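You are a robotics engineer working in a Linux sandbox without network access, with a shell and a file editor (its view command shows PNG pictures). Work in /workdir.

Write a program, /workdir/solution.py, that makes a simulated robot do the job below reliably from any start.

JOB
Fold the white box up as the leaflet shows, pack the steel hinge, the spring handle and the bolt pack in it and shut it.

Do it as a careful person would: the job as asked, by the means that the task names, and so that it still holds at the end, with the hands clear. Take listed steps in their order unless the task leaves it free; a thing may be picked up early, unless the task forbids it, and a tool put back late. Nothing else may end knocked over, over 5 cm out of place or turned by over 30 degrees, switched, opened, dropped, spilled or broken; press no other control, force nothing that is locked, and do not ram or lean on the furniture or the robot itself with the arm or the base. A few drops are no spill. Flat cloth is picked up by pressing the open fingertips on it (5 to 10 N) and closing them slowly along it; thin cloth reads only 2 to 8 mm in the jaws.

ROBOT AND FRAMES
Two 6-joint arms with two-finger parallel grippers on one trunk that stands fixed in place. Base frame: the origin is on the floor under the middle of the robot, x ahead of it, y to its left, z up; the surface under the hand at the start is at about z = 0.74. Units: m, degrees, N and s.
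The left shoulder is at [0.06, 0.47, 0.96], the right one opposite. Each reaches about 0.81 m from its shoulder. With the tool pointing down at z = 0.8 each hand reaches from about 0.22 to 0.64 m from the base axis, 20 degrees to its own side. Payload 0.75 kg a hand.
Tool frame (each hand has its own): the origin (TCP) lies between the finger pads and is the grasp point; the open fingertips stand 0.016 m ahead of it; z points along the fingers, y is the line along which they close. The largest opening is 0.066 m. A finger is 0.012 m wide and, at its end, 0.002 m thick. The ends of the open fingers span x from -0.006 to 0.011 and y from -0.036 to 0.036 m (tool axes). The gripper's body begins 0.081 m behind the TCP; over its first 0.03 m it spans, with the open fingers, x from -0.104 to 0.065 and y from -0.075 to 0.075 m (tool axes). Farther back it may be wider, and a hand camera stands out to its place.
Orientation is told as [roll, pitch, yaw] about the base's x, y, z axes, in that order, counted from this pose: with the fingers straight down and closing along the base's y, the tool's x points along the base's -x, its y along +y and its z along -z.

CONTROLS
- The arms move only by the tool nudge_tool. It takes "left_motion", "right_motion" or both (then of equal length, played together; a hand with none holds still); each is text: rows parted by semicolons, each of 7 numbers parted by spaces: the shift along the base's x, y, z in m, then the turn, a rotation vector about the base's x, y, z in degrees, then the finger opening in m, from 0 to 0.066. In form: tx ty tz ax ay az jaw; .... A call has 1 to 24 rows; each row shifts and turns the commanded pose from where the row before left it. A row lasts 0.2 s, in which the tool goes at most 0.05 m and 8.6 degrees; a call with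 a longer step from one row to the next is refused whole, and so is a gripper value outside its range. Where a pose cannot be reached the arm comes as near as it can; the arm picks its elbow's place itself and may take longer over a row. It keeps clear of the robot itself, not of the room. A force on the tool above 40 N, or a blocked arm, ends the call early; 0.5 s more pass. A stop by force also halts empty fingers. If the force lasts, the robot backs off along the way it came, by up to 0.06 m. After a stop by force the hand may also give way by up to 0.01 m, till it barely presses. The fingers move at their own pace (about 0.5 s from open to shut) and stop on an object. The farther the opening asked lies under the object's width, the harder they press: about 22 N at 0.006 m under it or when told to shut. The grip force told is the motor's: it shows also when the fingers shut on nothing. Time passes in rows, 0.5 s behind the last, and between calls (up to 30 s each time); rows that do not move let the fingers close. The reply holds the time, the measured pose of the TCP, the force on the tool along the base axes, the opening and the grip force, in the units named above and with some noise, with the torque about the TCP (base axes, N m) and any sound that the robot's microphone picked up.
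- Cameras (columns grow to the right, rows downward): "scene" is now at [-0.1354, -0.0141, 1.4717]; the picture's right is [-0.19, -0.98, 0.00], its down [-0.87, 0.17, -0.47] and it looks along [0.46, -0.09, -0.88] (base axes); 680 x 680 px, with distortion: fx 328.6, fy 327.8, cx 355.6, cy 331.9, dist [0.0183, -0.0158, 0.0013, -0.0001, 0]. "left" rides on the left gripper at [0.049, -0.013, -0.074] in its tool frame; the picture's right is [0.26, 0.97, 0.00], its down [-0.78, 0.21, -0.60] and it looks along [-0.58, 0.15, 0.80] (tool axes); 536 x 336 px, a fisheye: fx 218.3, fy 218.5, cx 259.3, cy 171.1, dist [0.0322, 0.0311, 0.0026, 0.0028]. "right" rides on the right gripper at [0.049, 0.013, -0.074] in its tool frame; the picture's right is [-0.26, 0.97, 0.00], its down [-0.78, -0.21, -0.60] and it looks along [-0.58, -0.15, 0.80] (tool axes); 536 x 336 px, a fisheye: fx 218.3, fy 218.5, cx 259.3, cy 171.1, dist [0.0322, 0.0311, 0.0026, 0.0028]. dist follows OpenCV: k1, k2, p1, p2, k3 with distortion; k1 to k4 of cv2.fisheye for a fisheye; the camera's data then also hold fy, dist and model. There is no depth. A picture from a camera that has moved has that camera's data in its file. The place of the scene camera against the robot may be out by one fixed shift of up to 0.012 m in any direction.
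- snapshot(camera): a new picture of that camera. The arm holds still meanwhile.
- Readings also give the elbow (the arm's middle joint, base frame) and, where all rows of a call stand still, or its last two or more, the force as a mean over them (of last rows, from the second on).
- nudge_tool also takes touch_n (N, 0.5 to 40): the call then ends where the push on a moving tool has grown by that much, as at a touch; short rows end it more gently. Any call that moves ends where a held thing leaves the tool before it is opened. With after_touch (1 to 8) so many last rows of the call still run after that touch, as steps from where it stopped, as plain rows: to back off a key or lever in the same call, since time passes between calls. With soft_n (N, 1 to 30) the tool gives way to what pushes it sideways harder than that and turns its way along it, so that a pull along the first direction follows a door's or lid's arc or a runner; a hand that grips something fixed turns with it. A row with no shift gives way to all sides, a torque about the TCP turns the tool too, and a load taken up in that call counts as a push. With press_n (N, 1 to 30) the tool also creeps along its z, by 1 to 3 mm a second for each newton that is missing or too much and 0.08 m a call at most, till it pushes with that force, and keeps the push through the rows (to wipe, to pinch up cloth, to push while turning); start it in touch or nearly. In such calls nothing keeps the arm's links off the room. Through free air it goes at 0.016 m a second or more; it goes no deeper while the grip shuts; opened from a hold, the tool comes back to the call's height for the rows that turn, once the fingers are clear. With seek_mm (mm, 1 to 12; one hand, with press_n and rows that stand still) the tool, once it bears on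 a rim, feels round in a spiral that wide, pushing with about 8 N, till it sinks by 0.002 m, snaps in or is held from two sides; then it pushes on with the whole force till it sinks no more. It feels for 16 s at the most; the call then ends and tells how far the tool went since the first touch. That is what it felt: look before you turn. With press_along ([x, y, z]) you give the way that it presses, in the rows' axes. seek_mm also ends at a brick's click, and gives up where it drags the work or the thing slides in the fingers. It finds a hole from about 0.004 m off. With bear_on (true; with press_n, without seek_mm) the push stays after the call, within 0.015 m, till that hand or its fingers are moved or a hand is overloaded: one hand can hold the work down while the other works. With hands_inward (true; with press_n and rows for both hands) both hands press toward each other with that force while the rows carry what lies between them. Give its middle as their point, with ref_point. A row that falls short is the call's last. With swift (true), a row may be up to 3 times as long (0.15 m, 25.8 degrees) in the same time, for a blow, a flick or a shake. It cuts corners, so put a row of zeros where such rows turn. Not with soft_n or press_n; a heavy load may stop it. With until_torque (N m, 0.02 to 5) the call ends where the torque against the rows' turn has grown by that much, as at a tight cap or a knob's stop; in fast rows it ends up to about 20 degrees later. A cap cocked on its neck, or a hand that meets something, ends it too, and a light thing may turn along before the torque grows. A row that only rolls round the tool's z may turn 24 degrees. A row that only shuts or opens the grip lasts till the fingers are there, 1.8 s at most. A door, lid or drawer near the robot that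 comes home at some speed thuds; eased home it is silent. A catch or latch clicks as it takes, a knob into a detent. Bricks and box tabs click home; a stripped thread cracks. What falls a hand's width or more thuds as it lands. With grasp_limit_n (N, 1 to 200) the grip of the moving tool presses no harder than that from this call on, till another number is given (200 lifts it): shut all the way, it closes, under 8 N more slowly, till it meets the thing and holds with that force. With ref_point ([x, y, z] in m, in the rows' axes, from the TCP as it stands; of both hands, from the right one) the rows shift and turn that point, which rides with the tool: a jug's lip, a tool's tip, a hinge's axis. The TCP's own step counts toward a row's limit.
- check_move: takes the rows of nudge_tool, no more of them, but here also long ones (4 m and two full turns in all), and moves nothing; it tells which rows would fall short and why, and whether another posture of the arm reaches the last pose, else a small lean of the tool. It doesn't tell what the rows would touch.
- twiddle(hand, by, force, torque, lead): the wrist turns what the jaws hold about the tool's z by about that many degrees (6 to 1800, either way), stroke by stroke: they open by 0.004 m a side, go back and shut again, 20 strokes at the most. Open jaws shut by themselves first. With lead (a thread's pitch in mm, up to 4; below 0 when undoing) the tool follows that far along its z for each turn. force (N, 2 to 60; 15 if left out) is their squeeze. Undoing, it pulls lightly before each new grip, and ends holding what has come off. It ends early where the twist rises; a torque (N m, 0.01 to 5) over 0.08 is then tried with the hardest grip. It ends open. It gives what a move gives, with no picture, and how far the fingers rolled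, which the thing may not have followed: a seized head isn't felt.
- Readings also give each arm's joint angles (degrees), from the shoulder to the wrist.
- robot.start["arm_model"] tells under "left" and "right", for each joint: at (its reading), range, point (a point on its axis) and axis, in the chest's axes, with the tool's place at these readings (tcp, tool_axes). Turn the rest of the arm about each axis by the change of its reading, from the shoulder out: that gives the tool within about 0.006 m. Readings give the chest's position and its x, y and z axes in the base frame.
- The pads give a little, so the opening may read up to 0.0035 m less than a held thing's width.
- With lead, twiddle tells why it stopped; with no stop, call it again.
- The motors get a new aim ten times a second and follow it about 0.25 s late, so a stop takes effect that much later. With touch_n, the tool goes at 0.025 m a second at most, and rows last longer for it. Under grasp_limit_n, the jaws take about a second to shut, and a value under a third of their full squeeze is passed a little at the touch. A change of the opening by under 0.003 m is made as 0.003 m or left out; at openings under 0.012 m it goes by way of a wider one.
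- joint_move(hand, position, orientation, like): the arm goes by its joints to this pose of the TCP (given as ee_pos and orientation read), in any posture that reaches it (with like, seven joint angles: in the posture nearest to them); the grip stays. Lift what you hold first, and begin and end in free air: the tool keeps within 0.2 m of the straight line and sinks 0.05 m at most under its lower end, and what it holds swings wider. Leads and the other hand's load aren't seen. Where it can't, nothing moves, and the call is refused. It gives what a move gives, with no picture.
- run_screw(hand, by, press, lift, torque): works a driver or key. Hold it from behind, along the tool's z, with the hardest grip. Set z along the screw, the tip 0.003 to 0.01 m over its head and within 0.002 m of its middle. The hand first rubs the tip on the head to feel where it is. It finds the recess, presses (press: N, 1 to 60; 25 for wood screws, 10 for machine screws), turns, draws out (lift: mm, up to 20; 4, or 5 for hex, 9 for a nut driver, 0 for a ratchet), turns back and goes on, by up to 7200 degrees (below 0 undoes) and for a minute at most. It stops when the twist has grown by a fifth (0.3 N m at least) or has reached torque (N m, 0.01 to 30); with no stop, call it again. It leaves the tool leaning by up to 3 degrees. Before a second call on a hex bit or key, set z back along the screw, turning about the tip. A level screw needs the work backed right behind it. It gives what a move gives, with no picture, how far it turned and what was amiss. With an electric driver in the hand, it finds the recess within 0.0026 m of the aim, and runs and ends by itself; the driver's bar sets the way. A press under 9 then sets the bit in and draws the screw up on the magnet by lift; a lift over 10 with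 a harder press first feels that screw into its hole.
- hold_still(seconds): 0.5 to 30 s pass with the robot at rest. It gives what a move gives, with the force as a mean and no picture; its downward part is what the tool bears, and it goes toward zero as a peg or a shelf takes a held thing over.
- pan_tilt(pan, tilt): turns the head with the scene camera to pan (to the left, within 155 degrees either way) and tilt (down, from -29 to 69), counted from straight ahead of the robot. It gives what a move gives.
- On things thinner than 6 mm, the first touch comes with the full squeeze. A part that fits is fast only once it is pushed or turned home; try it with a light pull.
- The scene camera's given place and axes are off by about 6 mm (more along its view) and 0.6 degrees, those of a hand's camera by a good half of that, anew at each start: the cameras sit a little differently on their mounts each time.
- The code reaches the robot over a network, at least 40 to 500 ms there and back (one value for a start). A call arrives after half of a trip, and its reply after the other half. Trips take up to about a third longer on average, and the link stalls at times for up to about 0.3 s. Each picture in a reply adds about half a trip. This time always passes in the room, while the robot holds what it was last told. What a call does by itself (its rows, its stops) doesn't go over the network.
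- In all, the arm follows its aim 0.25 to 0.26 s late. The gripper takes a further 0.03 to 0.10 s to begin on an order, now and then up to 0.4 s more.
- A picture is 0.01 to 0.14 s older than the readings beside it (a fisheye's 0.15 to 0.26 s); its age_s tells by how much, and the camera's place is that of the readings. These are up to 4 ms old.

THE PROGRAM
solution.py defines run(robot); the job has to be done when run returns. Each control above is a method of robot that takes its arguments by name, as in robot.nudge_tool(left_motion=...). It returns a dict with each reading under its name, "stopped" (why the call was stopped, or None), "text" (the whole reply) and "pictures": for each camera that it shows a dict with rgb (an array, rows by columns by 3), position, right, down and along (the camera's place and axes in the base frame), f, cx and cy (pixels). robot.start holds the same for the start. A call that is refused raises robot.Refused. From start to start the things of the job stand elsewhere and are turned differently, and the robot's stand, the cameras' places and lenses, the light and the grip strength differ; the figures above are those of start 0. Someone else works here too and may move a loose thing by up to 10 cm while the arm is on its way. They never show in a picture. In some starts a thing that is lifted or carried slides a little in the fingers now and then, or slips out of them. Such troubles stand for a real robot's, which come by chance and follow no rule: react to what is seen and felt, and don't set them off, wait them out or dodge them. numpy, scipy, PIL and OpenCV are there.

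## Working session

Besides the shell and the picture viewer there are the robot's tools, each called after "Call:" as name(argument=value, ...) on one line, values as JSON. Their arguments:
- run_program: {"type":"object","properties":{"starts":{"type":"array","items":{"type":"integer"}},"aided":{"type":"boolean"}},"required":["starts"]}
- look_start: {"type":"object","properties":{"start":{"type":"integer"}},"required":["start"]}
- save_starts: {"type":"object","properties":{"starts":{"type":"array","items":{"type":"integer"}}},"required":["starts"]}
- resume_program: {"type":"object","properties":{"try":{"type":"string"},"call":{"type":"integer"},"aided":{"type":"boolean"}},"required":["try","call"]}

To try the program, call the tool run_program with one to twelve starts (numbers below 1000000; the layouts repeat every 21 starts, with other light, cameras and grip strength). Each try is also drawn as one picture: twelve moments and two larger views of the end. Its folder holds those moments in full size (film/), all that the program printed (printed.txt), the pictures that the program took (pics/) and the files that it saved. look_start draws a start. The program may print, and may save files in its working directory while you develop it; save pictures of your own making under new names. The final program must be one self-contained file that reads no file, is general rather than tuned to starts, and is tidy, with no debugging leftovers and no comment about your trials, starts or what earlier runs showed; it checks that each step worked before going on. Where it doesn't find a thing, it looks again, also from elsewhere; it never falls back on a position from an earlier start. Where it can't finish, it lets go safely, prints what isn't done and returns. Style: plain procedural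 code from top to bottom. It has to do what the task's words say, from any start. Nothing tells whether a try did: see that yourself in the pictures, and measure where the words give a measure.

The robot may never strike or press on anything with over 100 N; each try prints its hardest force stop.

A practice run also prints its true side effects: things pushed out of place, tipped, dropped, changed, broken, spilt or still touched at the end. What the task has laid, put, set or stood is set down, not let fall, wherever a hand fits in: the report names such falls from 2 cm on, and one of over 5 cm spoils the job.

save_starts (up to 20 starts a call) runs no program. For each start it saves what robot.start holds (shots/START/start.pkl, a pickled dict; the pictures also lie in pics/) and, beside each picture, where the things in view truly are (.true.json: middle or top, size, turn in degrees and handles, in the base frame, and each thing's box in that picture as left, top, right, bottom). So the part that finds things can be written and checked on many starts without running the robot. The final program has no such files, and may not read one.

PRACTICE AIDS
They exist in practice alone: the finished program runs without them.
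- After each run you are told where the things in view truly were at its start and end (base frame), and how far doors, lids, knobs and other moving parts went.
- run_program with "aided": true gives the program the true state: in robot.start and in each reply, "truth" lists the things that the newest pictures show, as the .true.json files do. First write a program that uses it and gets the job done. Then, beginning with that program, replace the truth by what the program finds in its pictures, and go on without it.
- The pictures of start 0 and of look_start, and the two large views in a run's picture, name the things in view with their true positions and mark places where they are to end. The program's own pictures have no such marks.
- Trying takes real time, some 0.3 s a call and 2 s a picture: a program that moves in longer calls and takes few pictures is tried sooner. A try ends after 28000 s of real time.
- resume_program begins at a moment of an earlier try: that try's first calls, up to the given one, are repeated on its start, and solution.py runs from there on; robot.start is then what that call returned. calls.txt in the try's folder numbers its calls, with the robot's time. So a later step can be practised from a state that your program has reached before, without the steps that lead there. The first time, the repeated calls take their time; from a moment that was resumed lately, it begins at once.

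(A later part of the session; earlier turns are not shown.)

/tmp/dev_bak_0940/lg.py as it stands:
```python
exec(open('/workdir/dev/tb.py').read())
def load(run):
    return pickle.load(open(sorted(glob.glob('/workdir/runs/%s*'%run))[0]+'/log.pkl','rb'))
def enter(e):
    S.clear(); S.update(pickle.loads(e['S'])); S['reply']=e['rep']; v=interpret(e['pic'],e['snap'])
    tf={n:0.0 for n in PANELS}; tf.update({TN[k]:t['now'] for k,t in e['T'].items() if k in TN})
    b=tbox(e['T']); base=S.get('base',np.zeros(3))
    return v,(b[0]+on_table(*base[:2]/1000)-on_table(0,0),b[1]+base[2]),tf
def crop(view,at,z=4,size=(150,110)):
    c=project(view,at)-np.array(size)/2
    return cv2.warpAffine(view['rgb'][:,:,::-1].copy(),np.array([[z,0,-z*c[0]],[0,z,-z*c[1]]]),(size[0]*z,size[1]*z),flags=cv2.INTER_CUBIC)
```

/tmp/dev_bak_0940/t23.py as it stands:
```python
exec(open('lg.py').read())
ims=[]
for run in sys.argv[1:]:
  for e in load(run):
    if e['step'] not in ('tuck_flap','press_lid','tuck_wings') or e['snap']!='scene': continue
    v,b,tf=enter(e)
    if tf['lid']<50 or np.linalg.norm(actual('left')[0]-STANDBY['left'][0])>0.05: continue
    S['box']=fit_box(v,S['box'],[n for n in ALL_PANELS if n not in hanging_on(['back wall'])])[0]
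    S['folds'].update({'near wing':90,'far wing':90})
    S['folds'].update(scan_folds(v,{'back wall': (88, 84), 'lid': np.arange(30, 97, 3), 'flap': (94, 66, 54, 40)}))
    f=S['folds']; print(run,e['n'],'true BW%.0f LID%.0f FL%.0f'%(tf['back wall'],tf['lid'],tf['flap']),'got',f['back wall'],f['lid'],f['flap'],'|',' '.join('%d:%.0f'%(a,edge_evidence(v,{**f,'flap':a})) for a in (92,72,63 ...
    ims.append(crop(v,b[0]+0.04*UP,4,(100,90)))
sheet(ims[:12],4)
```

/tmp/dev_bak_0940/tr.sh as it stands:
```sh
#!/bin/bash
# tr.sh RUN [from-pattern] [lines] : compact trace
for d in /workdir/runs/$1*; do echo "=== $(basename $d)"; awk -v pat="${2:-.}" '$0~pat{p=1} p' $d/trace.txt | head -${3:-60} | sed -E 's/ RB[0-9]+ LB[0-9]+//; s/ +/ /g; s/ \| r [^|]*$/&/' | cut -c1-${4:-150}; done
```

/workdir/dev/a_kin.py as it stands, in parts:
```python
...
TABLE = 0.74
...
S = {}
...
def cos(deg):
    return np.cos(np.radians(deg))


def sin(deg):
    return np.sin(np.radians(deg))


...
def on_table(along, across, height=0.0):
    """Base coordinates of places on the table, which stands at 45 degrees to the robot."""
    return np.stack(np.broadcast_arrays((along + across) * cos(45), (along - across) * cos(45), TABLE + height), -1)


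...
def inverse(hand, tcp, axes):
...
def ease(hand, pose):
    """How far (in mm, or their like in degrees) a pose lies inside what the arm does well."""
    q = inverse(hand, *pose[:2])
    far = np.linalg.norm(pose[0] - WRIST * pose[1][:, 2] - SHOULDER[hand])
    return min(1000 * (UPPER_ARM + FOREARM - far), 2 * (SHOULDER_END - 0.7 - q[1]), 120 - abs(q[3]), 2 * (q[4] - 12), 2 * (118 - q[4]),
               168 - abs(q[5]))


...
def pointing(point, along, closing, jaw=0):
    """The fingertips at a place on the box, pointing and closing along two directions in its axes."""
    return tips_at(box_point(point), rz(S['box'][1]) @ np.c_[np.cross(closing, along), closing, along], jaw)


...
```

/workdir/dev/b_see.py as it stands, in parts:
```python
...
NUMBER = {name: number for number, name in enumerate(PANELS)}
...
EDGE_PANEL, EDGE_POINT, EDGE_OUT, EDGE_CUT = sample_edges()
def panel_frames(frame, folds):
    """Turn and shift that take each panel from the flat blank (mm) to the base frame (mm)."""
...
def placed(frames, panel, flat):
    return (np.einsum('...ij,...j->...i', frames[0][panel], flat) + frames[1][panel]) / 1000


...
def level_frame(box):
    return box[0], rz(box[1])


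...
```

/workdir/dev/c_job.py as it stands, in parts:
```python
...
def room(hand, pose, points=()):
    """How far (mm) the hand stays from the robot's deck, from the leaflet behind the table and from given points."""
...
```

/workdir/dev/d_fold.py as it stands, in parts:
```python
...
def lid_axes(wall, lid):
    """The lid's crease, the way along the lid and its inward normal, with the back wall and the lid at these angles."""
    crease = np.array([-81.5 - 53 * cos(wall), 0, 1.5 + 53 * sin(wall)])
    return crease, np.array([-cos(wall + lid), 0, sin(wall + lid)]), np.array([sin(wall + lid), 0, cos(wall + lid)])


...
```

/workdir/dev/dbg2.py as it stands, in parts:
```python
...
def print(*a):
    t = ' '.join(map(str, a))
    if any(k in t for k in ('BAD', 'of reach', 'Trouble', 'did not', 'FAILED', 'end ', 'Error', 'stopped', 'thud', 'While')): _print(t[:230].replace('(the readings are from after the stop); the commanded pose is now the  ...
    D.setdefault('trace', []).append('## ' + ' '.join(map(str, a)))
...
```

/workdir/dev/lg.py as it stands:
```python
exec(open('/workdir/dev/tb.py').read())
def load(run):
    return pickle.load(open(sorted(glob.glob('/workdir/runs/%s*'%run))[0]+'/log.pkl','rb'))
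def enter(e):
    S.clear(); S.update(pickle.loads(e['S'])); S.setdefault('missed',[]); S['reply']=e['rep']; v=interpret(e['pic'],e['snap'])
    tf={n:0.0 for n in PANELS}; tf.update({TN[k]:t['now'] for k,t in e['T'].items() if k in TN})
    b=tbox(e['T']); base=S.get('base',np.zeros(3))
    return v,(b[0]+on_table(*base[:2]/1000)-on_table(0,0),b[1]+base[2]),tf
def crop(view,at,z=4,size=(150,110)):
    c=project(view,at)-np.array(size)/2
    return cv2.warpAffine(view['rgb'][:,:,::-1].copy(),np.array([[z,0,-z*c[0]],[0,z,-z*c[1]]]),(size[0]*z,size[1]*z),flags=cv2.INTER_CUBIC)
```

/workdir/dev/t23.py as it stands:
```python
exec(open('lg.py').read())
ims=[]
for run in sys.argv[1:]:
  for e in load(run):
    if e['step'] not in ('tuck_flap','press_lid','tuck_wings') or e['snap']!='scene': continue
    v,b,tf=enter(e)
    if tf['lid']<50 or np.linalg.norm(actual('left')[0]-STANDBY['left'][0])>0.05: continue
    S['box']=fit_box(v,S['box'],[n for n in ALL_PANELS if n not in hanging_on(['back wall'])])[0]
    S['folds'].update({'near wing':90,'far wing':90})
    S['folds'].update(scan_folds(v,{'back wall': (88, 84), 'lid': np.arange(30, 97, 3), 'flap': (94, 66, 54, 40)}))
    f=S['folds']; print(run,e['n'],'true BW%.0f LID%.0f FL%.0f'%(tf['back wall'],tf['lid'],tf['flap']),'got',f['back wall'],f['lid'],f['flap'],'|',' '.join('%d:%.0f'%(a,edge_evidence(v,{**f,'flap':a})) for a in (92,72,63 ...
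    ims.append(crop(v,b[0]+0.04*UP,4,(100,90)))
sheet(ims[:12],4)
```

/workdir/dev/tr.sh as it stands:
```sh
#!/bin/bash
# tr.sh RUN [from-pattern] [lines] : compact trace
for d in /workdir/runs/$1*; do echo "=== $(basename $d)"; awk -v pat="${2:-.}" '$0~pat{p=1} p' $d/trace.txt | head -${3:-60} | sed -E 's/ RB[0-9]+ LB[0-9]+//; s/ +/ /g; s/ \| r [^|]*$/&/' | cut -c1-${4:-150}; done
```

```bash
cd /workdir/runs; grep -A22 '^def tuck_flap' 072_start120/solution.py; cd ../dev; ./tr.sh 072_start120 '== tuck_flap' 24 230 | sed -E 's/RS[0-9]+ //; s/LS[0-9]+ //; s/RF90 LF90 //; s/LB89 //; s/FW90 WT[0-9]+ IW[0-9]+ //'; ./tr.sh 074_start120 '== tuck_flap' 24 230 | sed -E 's/RS[0-9]+ //; s/LS[0-9]+ //; s/RF90 LF90 //; s/LB89 //; s/FW90 WT[0-9]+ IW[0-9]+ //'
```

```text
def tuck_flap():
    """Squeeze the flap in by the lid's front edge and lower it behind the front wall; the other hand backs the box."""
    def backing(x, z=22):
        return at(x, -10, z, (30, 15), -90)

    tucked_in('flap')
    first = np.clip(87 - lid_slope(), 56, 74)
    approach(left=on_flap(first, 130, OPEN, 24, 50), right=backing(-125, 70))
    move(left=on_flap(first, 126, OPEN, 24, 12), right=[backing(-110), backing(-88)], step=12)
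    for lid, *place, x in ((60, 124, OPEN, 24, -86), (61, 116, 52, 23, -82), (62, 108, 40, 22, -78), (64, 99, 38, 21, -75),
                      (70, 99, 38, 21, -75), (77, 99, 38, 21, -75), (84, 100, 38, 21, -76), (85, 103, OPEN, 17, -88)):
        move(left=on_flap(max(lid, first), *place), right=backing(x), step=8, turn=5, rest=1)
    move(left=on_flap(88, 106, OPEN, 8), right=backing(-120, 60), step=12, turn=4)
    move(left=on_flap(88, 120, OPEN, 8, 70), right=backing(-150, 120), step=15)
    stand_by(*HANDS)
    return tucked_in('flap') and lid_slope() < 16


def press_lid():
    def finger(z):
        return at(45, 0, z, (-10, -15), 0)

    approach(left=finger(110))
=== 072_start120
## == tuck_flap 461
## 462 look s 2,-1,1 BW~88 LID~66 FL~54 | s277 n274 a75 BW90 LID64 LW88 RW87 FL55
463 s277 n274 a75 BW90 LID64 LW88 RW87 FL55 | l 38,11,169 e -2,1,2 F 6,5,-1 j66 L7 | r -126,-10,67 e -1,-0,-3 F -4,3,2 j0 L29
465 s279 n274 a75 BW90 LID64 LW88 RW87 FL55 | l 55,11,130 e -0,1,-2 F -3,-3,-2 j66 L7 | r -92,-9,18 e -3,0,-4 F -6,4,2 j0 L29
466 s280 n273 a75 BW90 LID62 LW88 RW87 FL55 | l 59,11,121 e -0,1,1 F -2,-1,2 j66 L7 | r -90,-10,18 e -4,-0,-4 F -6,4,2 j0 L29
467 s283 n272 a75 BW90 LID62 LW88 RW87 FL66 | l 47,9,115 e 2,-1,2 F -2,-2,2 j52 L3 | r -88,-11,16 e -5,-1,-5 F -10,5,2 j0 L29
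468 s284 n270 a76 BW86 LID75 LW88 RW87 FL57 | l 44,2,109 e 10,-8,5 F -0,-7,2 j40 L-5 | r -87,-13,15 e -9,-3,-7 F -11,5,2 j0 L29
469 s284 n270 a76 BW86 LID78 LW88 RW88 FL57 | l 48,-5,100 e 22,-14,3 F 7,-0,7 j39 L-6 | r -87,-14,13 e -11,-4,-9 F -14,5,1 j0 L28
470 s284 n270 a76 BW87 LID83 LW88 RW88 FL57 | l 52,-5,88 e 22,-15,3 F 3,-6,1 j39 L-12 | r -86,-14,13 e -11,-4,-9 F -13,5,2 j0 L28
471 s284 n270 a76 BW87 LID88 LW88 RW88 FL41 | l 55,-6,76 e 23,-16,5 F 6,-7,2 j39 L-19 | r -86,-14,13 e -11,-4,-9 F -13,3,1 j0 L28
472 s284 n270 a77 BW88 LID91 LW88 RW88 | l 47,-6,70 e 12,-15,12 F 4,-3,10 j38 L-27 | r -86,-14,13 e -10,-4,-9 F -6,0,0 j0 L28
473 s287 n262 a80 BW90 LID89 LW88 RW88 | l 46,10,68 e -7,-0,8 F 1,4,4 j66 L-11 | r -89,-8,18 e -0,2,-4 F 5,-4,-4 j0 L29
474 s288 n261 a80 BW90 LID89 LW88 RW88 FL4 | l 50,11,64 e -7,1,7 F 1,5,4 j66 L-6 | r -121,-8,57 e -1,2,-3 F 6,-4,-4 j0 L29
475 s288 n261 a80 BW90 LID89 LW88 RW88 FL9 | l 67,11,130 e -2,1,3 F -0,-1,-4 j66 L-5 | r -151,-8,118 e -1,2,-2 F 5,-4,-3 j0 L30
476 s288 n261 a80 BW90 LID89 LW88 RW88 FL9 | l 270,165,227 e -1,1,7 F -2,-4,0 j66 L-4 | r -409,-1,245 e 0,2,5 F 3,-3,1 j66 L8
## 477 look s -0,-1,1 BW~88 LID~87 FL~40 | s288 n261 a80 BW90 LID89 LW88 RW88 FL9
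## It did not yet work to tuck_flap.
479 s288 n261 a80 BW90 LID89 LW88 RW88 FL9 | l 267,136,223 e -0,-1,3 F -0,0,2 j66 L-4
481 s288 n261 a80 BW90 LID89 LW88 RW88 FL9 | r -423,22,240 e -0,1,-0 F 0,0,3 j66 L7
483 s288 n261 a80 BW90 LID89 LW88 RW88 FL9 | l 60,8,140 e -2,-2,3 F 4,3,1 j66 L-5 | r -126,-11,68 e -1,-1,-2 F -4,3,2 j0 L29
485 s288 n261 a80 BW90 LID89 LW88 RW88 FL9 | l 68,8,101 e -1,-2,2 F -0,-0,3 j66 L-6 | r -91,-10,18 e -3,-0,-4 F -7,4,2 j0 L29
486 s288 n260 a80 BW90 LID89 LW88 RW88 FL9 | l 69,8,90 e -1,-2,3 F 0,-0,2 j66 L-6 | r -91,-11,17 e -4,-1,-5 F -7,4,2 j0 L29
487 s291 n259 a80 BW90 LID89 LW88 RW88 FL9 | l 54,8,86 e -1,-1,3 F -0,-1,3 j52 L-10 | r -87,-12,18 e -5,-2,-4 F -6,4,2 j0 L29
488 s294 n256 a80 BW90 LID88 LW88 RW88 FL9 | l 40,9,82 e -1,-1,2 F -2,-3,2 j40 L-17 | r -84,-12,17 e -6,-2,-5 F -7,4,2 j0 L29
=== 074_start120
## == tuck_flap 461
## 462 look s 2,-1,2 BW~88 LID~66 FL~54 | s277 n274 a75 BW90 LID64 RW87 FL55
463 s277 n274 a75 BW90 LID64 RW87 FL55 | l 51,8,169 e -3,-2,3 F 5,6,-0 j66 L-9 | r -127,-10,67 e -2,-0,-3 F -5,3,2 j0 L30
465 s279 n273 a75 BW90 LID64 RW87 FL55 | l 70,11,136 e -1,1,2 F -1,-1,2 j66 L-8 | r -92,-10,17 e -4,0,-5 F -7,4,2 j0 L29
466 s280 n273 a75 BW90 LID63 RW87 FL55 | l 73,10,121 e -1,0,2 F -0,-0,2 j66 L-9 | r -90,-11,18 e -4,-1,-4 F -8,4,2 j0 L29
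467 s281 n272 a75 BW90 LID62 RW87 FL65 | l 56,8,111 e 2,-2,3 F 4,5,1 j66 L-9 | r -89,-11,17 e -5,-1,-5 F -8,3,2 j0 L29
468 s281 n272 a75 BW90 LID61 RW87 FL101 | l 39,6,103 e 3,-4,3 F 5,5,2 j58 L-10 | r -88,-12,17 e -7,-2,-5 F -10,4,2 j0 L29
469 s283 n272 a76 BW90 LID61 RW87 FL119 | l 35,6,104 e 3,-3,3 F 6,6,1 j47 L-11 | r -87,-13,16 e -8,-3,-6 F -10,4,2 j0 L29
470 s284 n271 a76 BW90 LID62 RW87 FL129 | l 34,6,103 e 2,-4,7 F 7,7,4 j40 L-9 | r -86,-14,15 e -9,-4,-7 F -10,3,1 j0 L29
471 s284 n271 a76 BW90 LID68 RW87 FL129 | l 39,5,91 e 3,-4,7 F -2,-6,1 j40 L-15 | r -86,-14,15 e -9,-4,-7 F -9,3,1 j0 L29
472 s284 n271 a76 BW90 LID75 RW88 FL129 | l 42,6,77 e 4,-4,7 F 2,-3,3 j40 L-21 | r -86,-14,15 e -9,-4,-7 F -9,3,2 j0 L29
473 s285 n271 a76 BW88 LID84 RW88 FL129 | l 44,6,61 e 4,-4,5 F 3,1,6 j41 L-27 | r -86,-14,15 e -9,-4,-7 F -9,3,1 j0 L29
474 s286 n268 a77 BW88 LID83 RW88 FL93 | l 49,9,66 e -5,-1,7 F 2,4,2 j66 L-10 | r -89,-8,18 e -1,2,-4 F 5,-5,-4 j0 L29
475 s286 n268 a76 BW90 LID84 RW88 FL95 | l 53,9,63 e -4,-1,6 F 3,5,2 j66 L-6 | r -122,-7,57 e -2,3,-3 F 4,-2,-3 j0 L29
476 s286 n268 a76 BW90 LID84 RW88 FL95 | l 66,11,130 e -2,1,3 F 0,0,-4 j66 L-5 | r -152,-7,119 e -2,3,-1 F 4,-4,-2 j0 L29
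477 s286 n268 a76 BW90 LID84 RW88 FL95 | l 270,164,227 e -1,1,7 F -2,-5,1 j66 L-4 | r -410,-1,242 e -0,2,2 F 3,-3,2 j66 L8
## 478 look s 2,-1,2 BW~88 LID~87 FL~66 | s286 n268 a76 BW90 LID84 RW88 FL95
## == press_lid 478
479 s286 n268 a76 BW90 LID84 RW88 FL95 | l 43,-1,115 e -2,-1,5 F 4,5,1 j0 L-10
481 s286 n268 a76 BW90 LID90 RW88 FL91 | l 42,-0,59 e -3,-0,4 F 0,1,5 j0 L-10
483 s286 n268 a76 BW90 LID90 RW88 FL90 | l 44,-0,122 e -1,-0,2 F -1,-1,-3 j0 L-10
484 s286 n268 a76 BW90 LID90 RW88 FL90 | l 262,157,229 e -1,2,9 F -1,-4,1 j66 L-4
## 485 look s 1,-1,2 BW~88 LID~90 FL~94 | s286 n268 a76 BW90 LID90 RW88 FL90
## end 485 s286 n268 a76 BW90 LID90 RW88 FL90 click, click
```

```bash
cd /workdir/dev; for r in 072_start26 072_start51 072_start142 072_start164 072_start187 072_start209 072_start111 072_start133; do ./tr.sh $r '== tuck_flap' 15 260 | sed -E 's/RS[0-9]+ //; s/LS[0-9]+ //; s/RF90 //; s/LF90 //; s/LB[0-9]+ //;s/RB[0-9]+ //; s/FW90 WT[0-9]+ IW[0-9]+ //; s/\| r .*//; s/LW[0-9]+ RW[0-9]+ //; s/s[0-9]+ n[0-9]+ a[0-9]+ //' | sed -n '1p;5,14p'; done
```

```text
=== 072_start26
417 BW90 LID52 FL53 | l 48,9,140 e -2,-1,2 F -6,-8,-0 j66 L10 
418 BW90 LID57 FL53 | l 54,9,127 e -4,-1,5 F -6,-6,0 j66 L8 
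419 BW90 LID59 FL70 | l 46,7,118 e 1,-3,4 F -3,-5,1 j52 L3 
420 BW85 LID69 FL100 | l 41,4,109 e 8,-6,4 F -0,-5,1 j41 L-5 
421 BW85 LID70 FL122 | l 37,2,100 e 11,-8,3 F 6,2,6 j39 L-7 
422 BW86 LID74 FL124 | l 40,1,91 e 10,-9,6 F 2,-5,1 j39 L-13 
423 BW86 LID79 FL127 | l 43,-0,77 e 10,-10,5 F 1,-4,1 j39 L-20 
424 BW87 LID85 FL127 | l 44,0,63 e 9,-9,5 F 4,-2,5 j39 L-26 
425 BW87 LID83 FL93 | l 48,6,67 e -5,-3,7 F 2,4,2 j66 L-10 
426 BW90 LID84 FL95 | l 54,7,64 e -3,-3,7 F 3,3,3 j66 L-6 
=== 072_start51
459 BW90 LID54 FL52 | l 46,9,144 e -1,-1,1 F -7,-9,-1 j66 L12 
460 BW90 LID57 FL52 | l 54,9,128 e -4,-1,5 F -5,-6,-1 j66 L8 
461 BW90 LID59 FL70 | l 47,6,118 e 1,-4,5 F -2,-6,0 j52 L3 
462 BW85 LID68 FL102 | l 42,2,109 e 9,-8,5 F -1,-5,1 j41 L-5 
463 BW85 LID70 FL122 | l 39,1,101 e 13,-9,4 F 5,0,6 j39 L-6 
464 BW86 LID74 FL125 | l 41,-0,90 e 12,-10,5 F 2,-5,1 j39 L-13 
465 BW86 LID79 FL126 | l 45,-1,78 e 12,-10,6 F 4,-2,3 j39 L-19 
466 BW87 LID85 FL126 | l 47,-1,62 e 12,-11,5 F 6,1,5 j39 L-26 
467 BW87 LID83 FL93 | l 50,6,67 e -4,-4,7 F 2,3,3 j66 L-10 
468 BW90 LID84 FL94 | l 53,6,63 e -4,-3,7 F 3,5,3 j66 L-5 
=== 072_start142
421 BW90 LID55 FL52 | l 52,9,134 e -1,-1,-0 F -7,-8,-1 j66 L8 
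422 BW90 LID57 FL52 | l 54,8,128 e -3,-2,5 F -1,-0,3 j66 L8 
423 BW90 LID60 FL67 | l 48,7,117 e 3,-3,3 F -4,-7,-0 j52 L3 
424 BW86 LID68 FL96 | l 43,2,109 e 10,-8,5 F -1,-5,1 j41 L-5 
425 BW85 LID71 FL120 | l 39,0,100 e 13,-10,3 F 6,3,5 j38 L-6 
426 BW86 LID74 FL123 | l 41,-1,91 e 11,-10,6 F 1,-5,1 j38 L-12 
427 BW86 LID79 FL125 | l 44,-1,78 e 12,-10,6 F 1,-4,2 j38 L-19 
428 BW87 LID85 FL126 | l 46,-1,61 e 11,-11,4 F 6,0,5 j39 L-26 
429 BW87 LID83 FL93 | l 49,6,66 e -4,-4,7 F 3,4,3 j66 L-10 
430 BW89 LID84 FL94 | l 53,6,64 e -4,-3,7 F 2,4,4 j66 L-5 
=== 072_start164
450 BW90 LID50 FL53 | l 46,7,144 e -1,-2,1 F -8,-8,-0 j66 L12 
451 BW90 LID58 FL53 | l 55,8,127 e -2,-2,4 F -7,-7,1 j66 L8 
452 BW90 LID60 FL69 | l 47,7,116 e 1,-3,3 F -3,-6,0 j52 L3 
453 BW85 LID69 FL102 | l 41,2,109 e 8,-7,4 F -1,-5,2 j41 L-5 
454 BW85 LID71 FL121 | l 39,1,99 e 13,-9,2 F 5,3,6 j39 L-7 
455 BW86 LID74 FL124 | l 41,-1,89 e 12,-11,4 F 2,-4,2 j38 L-13 
456 BW86 LID80 FL125 | l 45,-1,75 e 12,-11,3 F 2,-5,-0 j38 L-19 
457 BW87 LID86 FL126 | l 46,-2,60 e 12,-12,2 F 5,-1,4 j39 L-26 
458 BW87 LID84 FL92 | l 50,7,65 e -3,-3,5 F 2,5,1 j66 L-10 
459 BW89 LID86 FL93 | l 53,7,61 e -4,-3,4 F 3,4,2 j66 L-5 
=== 072_start187
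443 BW90 LID52 FL53 | l 48,11,143 e 0,1,0 F -7,-8,-1 j66 L12 
444 BW90 LID58 FL53 | l 56,11,125 e -1,1,2 F -6,-8,-0 j66 L8 
445 BW90 LID60 FL70 | l 48,8,116 e 3,-2,3 F -5,-7,0 j52 L3 
446 BW85 LID70 FL101 | l 43,4,107 e 10,-6,2 F -0,-3,3 j41 L-5 
447 BW85 LID70 FL121 | l 39,1,100 e 14,-9,3 F 5,1,6 j39 L-7 
448 BW86 LID73 FL125 | l 41,1,91 e 11,-9,5 F 0,-5,1 j39 L-13 
449 BW86 LID79 FL126 | l 44,-0,76 e 12,-10,5 F 2,-5,1 j39 L-20 
450 BW87 LID85 FL127 | l 46,-0,61 e 12,-10,3 F 5,-3,5 j40 L-26 
451 BW87 LID83 FL93 | l 50,8,65 e -3,-2,5 F 2,3,4 j66 L-10 
452 BW90 LID84 FL94 | l 54,8,62 e -3,-2,5 F 2,3,2 j66 L-5 
=== 072_start209
462 BW89 LID52 FL53 | l 44,8,146 e -4,-2,2 F -7,-7,-0 j66 L12 
463 BW90 LID58 FL53 | l 54,8,127 e -4,-2,4 F -6,-7,0 j66 L8 
464 BW90 LID60 FL72 | l 46,7,116 e 0,-3,2 F -4,-5,-0 j52 L2 
465 BW85 LID70 FL98 | l 42,2,108 e 9,-8,4 F -0,-5,1 j40 L-5 
466 BW85 LID71 FL120 | l 39,-0,100 e 13,-10,3 F 5,0,4 j38 L-7 
467 BW86 LID74 FL123 | l 42,-1,90 e 12,-11,4 F 1,-7,2 j38 L-13 
468 BW86 LID79 FL125 | l 44,-1,77 e 12,-11,6 F 1,-5,-0 j38 L-19 
469 BW87 LID86 FL126 | l 46,-1,61 e 11,-11,3 F 8,1,6 j38 L-26 
470 BW87 LID84 FL93 | l 49,7,65 e -4,-3,6 F 3,4,3 j66 L-10 
471 BW89 LID85 FL94 | l 52,7,63 e -5,-3,6 F 2,6,2 j66 L-5 
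=== 072_start111
417 BW90 LID52 FL53 | l 49,10,139 e -2,0,-0 F -7,-6,-1 j66 L10 
418 BW90 LID58 FL53 | l 53,9,126 e -4,-0,3 F -6,-6,1 j66 L8 
419 BW90 LID59 FL74 | l 45,7,116 e -0,-3,2 F -5,-6,0 j52 L3 
420 BW85 LID69 FL109 | l 40,4,107 e 7,-6,3 F -0,-5,2 j40 L-5 
421 BW85 LID70 FL123 | l 38,1,99 e 12,-9,2 F 6,2,8 j38 L-7 
422 BW86 LID75 FL124 | l 42,-0,88 e 13,-10,3 F 3,-5,2 j38 L-12 
423 BW86 LID80 FL125 | l 46,-1,74 e 13,-10,3 F 3,-5,1 j38 L-19 
424 BW87 LID86 FL126 | l 47,-1,59 e 12,-11,1 F 6,2,6 j38 L-26 
425 BW87 LID84 FL92 | l 49,6,65 e -4,-3,5 F 3,4,3 j66 L-10 
426 BW90 LID85 FL94 | l 52,7,63 e -5,-3,6 F 3,3,2 j66 L-6 
=== 072_start133
431 BW90 LID61 FL53 | l 51,11,138 e -2,1,4 F -3,-3,1 j66 L8 
432 BW90 LID61 FL53 | l 56,10,124 e -1,1,1 F -1,1,2 j66 L8 
433 BW90 LID61 FL66 | l 47,9,116 e 2,-1,2 F -5,-7,-0 j52 L3 
434 BW85 LID69 FL96 | l 43,3,109 e 10,-7,4 F -1,-6,2 j41 L-5 
435 BW85 LID71 FL121 | l 39,1,101 e 13,-9,4 F 5,0,5 j39 L-7 
436 BW86 LID74 FL124 | l 42,1,90 e 12,-9,5 F 1,-6,1 j39 L-12 
437 BW86 LID80 FL125 | l 45,0,77 e 13,-9,5 F 2,-5,1 j39 L-19 
438 BW87 LID86 FL126 | l 47,0,61 e 12,-10,3 F 6,-1,4 j39 L-26 
439 BW87 LID84 FL93 | l 50,7,66 e -3,-2,6 F 2,5,2 j66 L-10 
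440 BW89 LID85 FL94 | l 53,8,64 e -4,-2,7 F 1,4,3 j66 L-5 
```

```bash
cd /workdir/dev; python3 t23.py 075_start98 074_start120 072_start120 2>&1 | cut -c1-220
```

```text
075_start98 484 true BW87 LID62 FL51 got 88.0 60.0 54.0 | 92:87 72:89 63:107 54:128 45:94 36:79 27:77 18:76 9:74 | NW 92:128 40:124 25:122 | FW 92:129 40:98 25:78
075_start98 489 true BW87 LID62 FL51 got 88.0 60.0 54.0 | 92:105 72:106 63:120 54:149 45:122 36:98 27:95 18:94 9:94 | NW 92:149 40:146 25:144 | FW 92:149 40:113 25:97
075_start98 505 true BW89 LID62 FL47 got 88.0 63.0 40.0 | 92:88 72:116 63:120 54:142 45:165 36:139 27:115 18:110 9:109 | NW 92:154 40:149 25:148 | FW 92:154 40:128 25:104
075_start98 510 true BW89 LID62 FL47 got 88.0 63.0 40.0 | 92:90 72:118 63:121 54:144 45:167 36:141 27:117 18:112 9:110 | NW 92:156 40:151 25:149 | FW 92:156 40:130 25:105
075_start98 527 true BW87 LID81 FL93 got 84.0 84.0 94.0 | 92:133 72:151 63:89 54:80 45:77 36:78 27:78 18:78 9:78 | NW 92:133 40:118 25:116 | FW 92:133 40:96 25:76
074_start120 462 true BW90 LID64 FL55 got 88.0 66.0 54.0 | 92:53 72:91 63:112 54:130 45:97 36:85 27:82 18:79 9:77 | NW 92:130 40:123 25:121 | FW 92:130 40:100 25:81
074_start120 478 true BW90 LID84 FL95 got 88.0 87.0 66.0 | 92:145 72:144 63:128 54:106 45:105 36:100 27:98 18:97 9:97 | NW 92:150 40:115 25:112 | FW 92:150 40:106 25:87
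074_start120 485 true BW90 LID90 FL90 got 88.0 90.0 94.0 | 92:185 72:185 63:185 54:136 45:128 36:127 27:125 18:124 9:130 | NW 92:185 40:150 25:149 | FW 92:185 40:111 25:90
072_start120 461 true BW90 LID64 FL55 got 88.0 66.0 54.0 | 92:57 72:95 63:108 54:138 45:116 36:90 27:87 18:84 9:83 | NW 92:138 40:129 25:127 | FW 92:138 40:98 25:86
072_start120 462 true BW90 LID64 FL55 got 88.0 66.0 54.0 | 92:56 72:93 63:114 54:134 45:99 36:88 27:85 18:82 9:80 | NW 92:134 40:126 25:125 | FW 92:134 40:103 25:83
072_start120 477 true BW90 LID89 FL9 got 84.0 90.0 40.0 | 92:71 72:70 63:53 54:85 45:104 36:108 27:117 18:135 9:125 | NW 92:109 40:73 25:66 | FW 92:109 40:64 25:56
072_start120 482 true BW90 LID89 FL9 got 88.0 87.0 40.0 | 92:122 72:122 63:134 54:143 45:155 36:160 27:174 18:194 9:182 | NW 92:158 40:122 25:114 | FW 92:158 40:105 25:93
072_start120 497 true BW88 LID91 FL-6 got 84.0 93.0 40.0 | 92:-44 72:-44 63:-44 54:-60 45:-24 36:-27 27:-23 18:-15 9:-11 | NW 92:-26 40:-65 25:-66 | FW 92:-26 40:-100 25:-109
072_start120 502 true BW88 LID91 FL-6 got 84.0 90.0 40.0 | 92:86 72:86 63:86 54:102 45:119 36:123 27:130 18:157 9:155 | NW 92:121 40:76 25:68 | FW 92:121 40:73 25:63
072_start120 517 true BW88 LID91 FL-6 got 88.0 90.0 40.0 | 92:-10 72:-10 63:-10 54:-27 45:10 36:5 27:6 18:13 9:27 | NW 92:8 40:-37 25:-38 | FW 92:8 40:-63 25:-86
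```

View /workdir/dev/m.png

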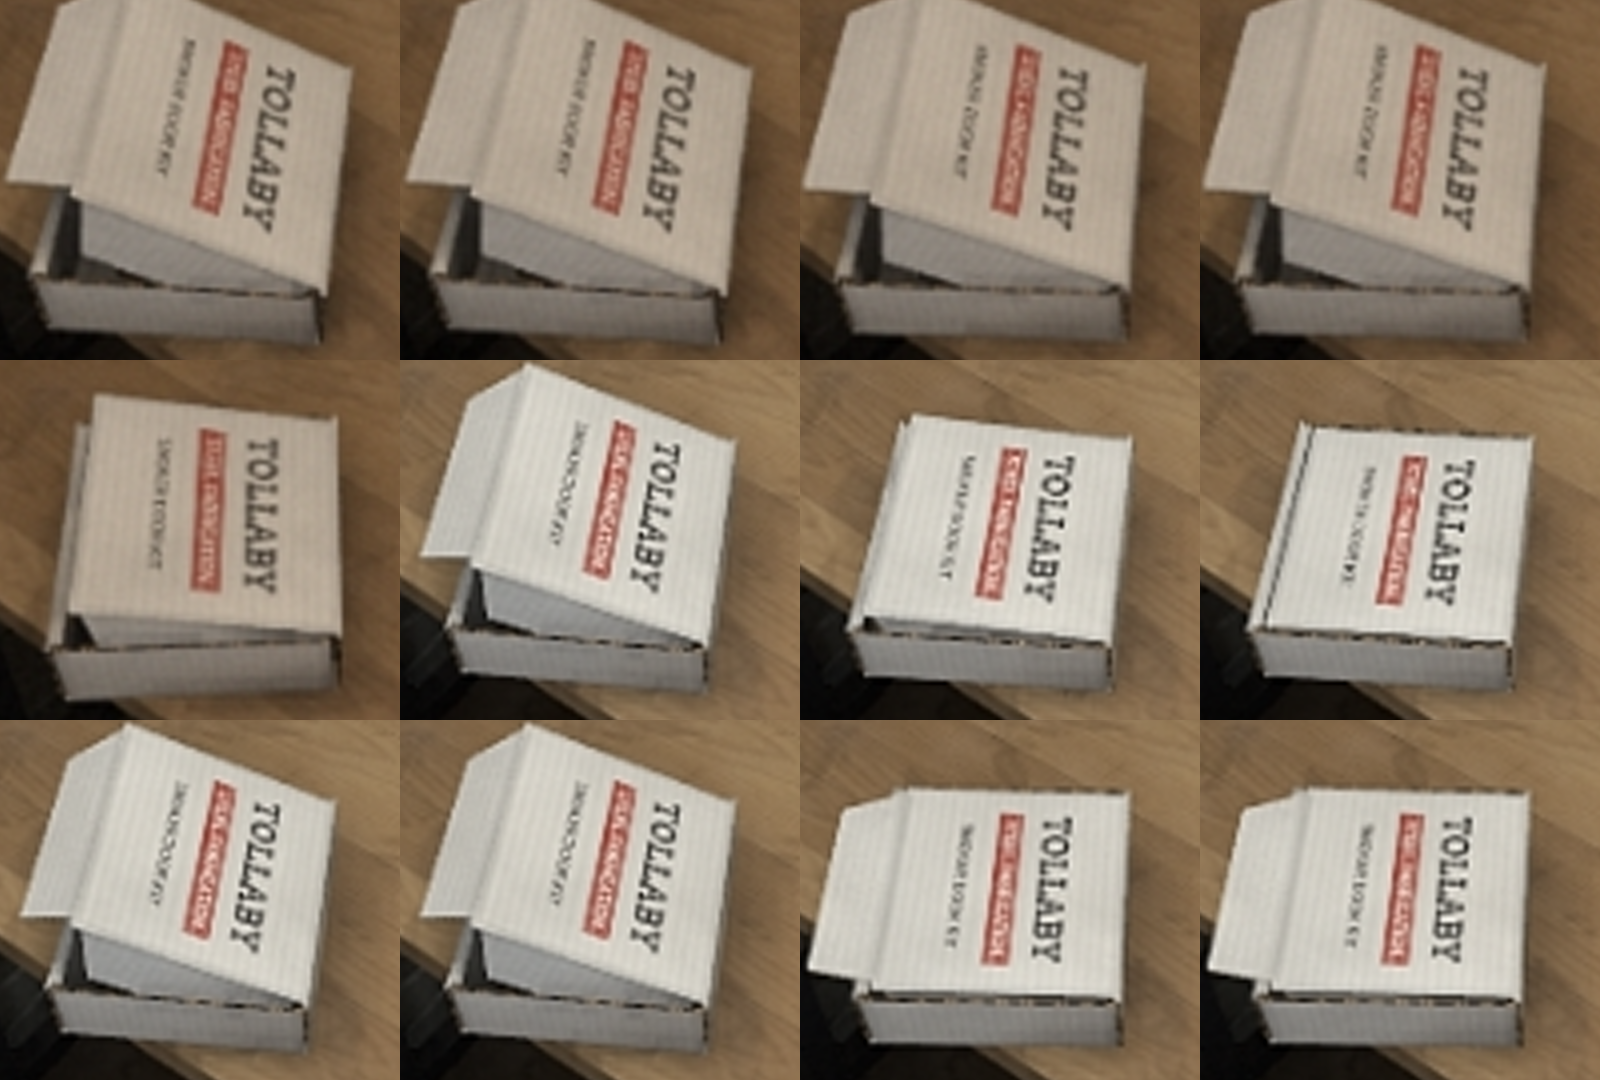

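```bash
cd /workdir/dev; cat > t36.py <<'E'
exec(open('lg.py').read())
e=[e for e in load('072_start26') if e['step']=='crease_flap'][0]; enter(e)
def pinch(lowered, angle, jaw=0, back=0, side=20, low=(18,12)):
    crease, along, inward = lid_axes(S['folds']['back wall'] - low[0] * lowered, S['folds']['lid'] - low[1] * lowered)
    out = along * cos(angle) + inward * sin(angle)
    way = -out * cos(side) + (0, sin(side), 0)
    return pointing(crease + 153 * along + 18 * out - back * way, way, np.cross((0, 1, 0), out), jaw)
print(S['folds']['back wall'],S['folds']['lid'])
f=dict(S['folds']); f['back wall']-=18; f['lid']-=12
for s,n,a in ((275,259,78),(290,272,74),(260,250,84),(300,280,70),(250,270,72),(310,250,86)):
    S['box']=(on_table(s/1000,n/1000),a)
    fr=panel_frames(level_frame(S['box']),f); k=EDGE_PANEL!=NUMBER['flap']
    pts=placed(fr,EDGE_PANEL[k],EDGE_POINT[k]); pts=pts[pts[:,2]>TABLE+0.02]
    for side in (20,10,0):
        print(s,n,a,side,' '.join('%d:%.0f/%.0f'%(an,ease('right',pinch(min(1,an/100),an,side=side)),room('right',pinch(min(1,an/100),an,side=side),pts if an>=100 else ())) for an in (0,30,60,100,115,125,135,145)), inverse('right',*pinch(1,130,side=side)[:2]).round())
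E
python3 t36.py; ./tr.sh 072_start26 '== crease_flap' 22 260 | sed -E 's/RS[0-9]+ //; s/LS[0-9]+ //; s/RF90 //; s/LF90 //; s/LB[0-9]+ //;s/RB[0-9]+ //; s/FW90 WT[0-9]+ IW[0-9]+ //'
```

```text
44.0 4.0
275 259 78 20 0:66/163 30:88/154 60:91/145 100:57/18 115:29/18 125:10/18 135:-8/11 145:-27/-2 [ 46.  54.  68.  -9. 117.  69.]
275 259 78 10 0:63/163 30:82/153 60:104/145 100:69/18 115:39/18 125:20/18 135:1/18 145:-18/5 [ 50.  51.  73. -15. 113.  69.]
275 259 78 0 0:51/151 30:60/152 60:88/138 100:80/18 115:50/18 125:30/18 135:11/18 145:-8/11 [ 53.  49.  78. -22. 108.  69.]
290 272 74 20 0:64/165 30:87/156 60:92/148 100:56/18 115:27/18 125:7/18 135:-13/11 145:-32/-2 [ 45.  55.  65.  -6. 119.  72.]
290 272 74 10 0:61/161 30:78/156 60:103/147 100:67/18 115:36/18 125:16/18 135:-4/18 145:-24/5 [ 48.  53.  69. -13. 115.  71.]
290 272 74 0 0:43/148 30:57/153 60:89/140 100:77/18 115:45/18 125:25/18 135:5/18 145:-14/11 [ 52.  50.  74. -20. 111.  71.]
260 250 84 20 0:70/157 30:90/162 60:87/155 100:57/18 115:31/18 125:13/18 135:-5/11 145:-22/-2 [ 46.  53.  69. -14. 116.  64.]
260 250 84 10 0:66/167 30:90/162 60:105/154 100:71/18 115:43/18 125:25/18 135:6/18 145:-11/5 [ 50.  50.  75. -20. 110.  65.]
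260 250 84 0 0:61/159 30:67/158 60:88/142 100:84/18 115:55/18 125:36/18 135:18/18 145:0/11 [ 54.  47.  81. -26. 105.  66.]
300 280 70 20 0:61/164 30:86/153 60:95/143 100:56/18 115:26/18 125:6/18 135:-15/11 145:-35/-2 [ 44.  56.  64.  -3. 120.  75.]
300 280 70 10 0:59/153 30:73/152 60:102/143 100:66/18 115:34/18 125:13/18 135:-8/18 145:-28/5 [ 48.  54.  67. -10. 117.  74.]
300 280 70 0 0:33/141 30:53/151 60:89/139 100:75/18 115:42/18 125:21/18 135:-0/18 145:-20/11 [ 52.  52.  71. -17. 113.  74.]
250 270 72 20 0:63/134 30:86/122 60:101/111 100:68/18 115:41/18 125:23/18 135:5/11 145:-12/-2 [ 45.  48.  81.  -4. 111.  75.]
250 270 72 10 0:60/132 30:74/121 60:97/110 100:77/18 115:48/18 125:29/18 135:11/18 145:-7/5 [ 49.  46.  84. -10. 108.  75.]
250 270 72 0 0:40/122 30:53/121 60:84/109 100:85/18 115:55/18 125:36/18 135:17/18 145:-1/11 [ 53.  44.  87. -16. 105.  76.]
310 250 86 20 0:71/152 30:90/160 60:74/167 100:40/18 115:10/18 125:-10/18 135:-33/11 145:-63/-3 [ 46.  66.  43. -19. 129.  58.]
310 250 86 10 0:68/162 30:93/175 60:94/185 100:56/18 115:26/18 125:6/18 135:-15/18 145:-36/5 [ 50.  61.  53. -24. 120.  57.]
310 250 86 0 0:64/175 30:73/186 60:97/173 100:69/18 115:42/18 125:22/18 135:2/18 145:-17/11 [ 53.  56.  62. -30. 112.  59.]
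=== 072_start26
## == crease_flap 321
## 322 look s 0,-1,-0 BW~44 LID~4 FL~0 | s291 n268 a73 BW40 LID11 LW61 RW59 FL-13
323 s291 n268 a73 BW40 LID11 LW61 RW59 FL-13 | r -272,-19,205 e -0,1,-2 F -1,4,-0 j59 L38
324 s291 n268 a73 BW40 LID11 LW61 RW59 FL-13 | r -236,1,163 e -2,1,-3 F 1,-1,3 j59 L39
325 s291 n267 a72 BW40 LID12 LW61 RW59 | r -236,1,162 e -2,1,-3 F -2,-2,3 j2 L39
326 s291 n268 a73 BW40 LID11 LW61 RW59 FL94 | r -266,-0,86 e -0,-0,-2 F -4,3,1 j2 L-26
328 s292 n268 a72 BW40 LID13 LW61 RW59 FL54 | r -219,0,168 e -1,0,-2 F 1,0,-4 j2 L-12
329 s292 n268 a72 BW40 LID12 LW61 RW59 FL53 | r -219,0,169 e -1,0,-1 F 1,-1,-2 j30 L-12
330 s292 n268 a72 BW40 LID11 LW61 RW59 FL53 | r -207,-16,214 e 0,1,-2 F -6,4,-1 j30 L-12
331 s292 n268 a72 BW40 LID11 LW61 RW59 FL53 | l 78,-11,11 e -5,-4,1 F 0,2,1 j30 L-0
332 s292 n268 a72 BW40 LID11 LW61 RW59 FL53 | l 76,-12,89 e -1,-1,-1 F -0,-1,-5 j30 L-0
333 s292 n268 a72 BW40 LID11 LW61 RW59 FL53 | l 250,170,225 e -2,-1,5 F -2,-4,-0 j66 L-3 | r -415,-34,242 e 1,1,2 F 3,-4,1 j66 L9
## 334 look s -0,-1,1 BW~24 LID~8 FL~56 | s292 n268 a72 BW40 LID11 LW61 RW59 FL53
## == pack 334
## 335 look s -0,-1,1 BW~24 LID~8 | s292 n268 a72 BW40 LID11 LW61 RW59 FL53
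336 s292 n268 a72 BW22 LID11 LW61 RW59 FL53 | r -211,-247,117 e -2,2,-4 F -5,6,-1 j66 L-0
339 s292 n268 a72 BW22 LID11 LW61 RW59 FL53 | r -210,-244,4 e -1,1,-7 F 1,-1,2 j48 L-0
340 s292 n268 a72 BW22 LID11 LW61 RW59 FL53 | r -211,-244,-1 e -1,2,-12 F 0,1,2 j48 L-0
341 s292 n268 a72 BW22 LID11 LW61 RW59 FL53 | r -213,-246,-1 e -4,-1,-12 F -4,3,4 j22 L-0
342 s292 n268 a72 BW22 LID11 LW61 RW59 FL53 | r -211,-244,16 e -2,1,-15 F -0,-1,-6 j22 L-1
344 s292 n268 a72 BW22 LID11 LW61 RW59 FL53 | r -212,-244,61 e -2,1,-8 F 1,-2,-4 j22 L-1
345 s292 n268 a72 BW22 LID11 LW61 RW59 FL53 | r -212,-244,67 e -3,1,-9 F 1,-1,-6 j22 L-1
```

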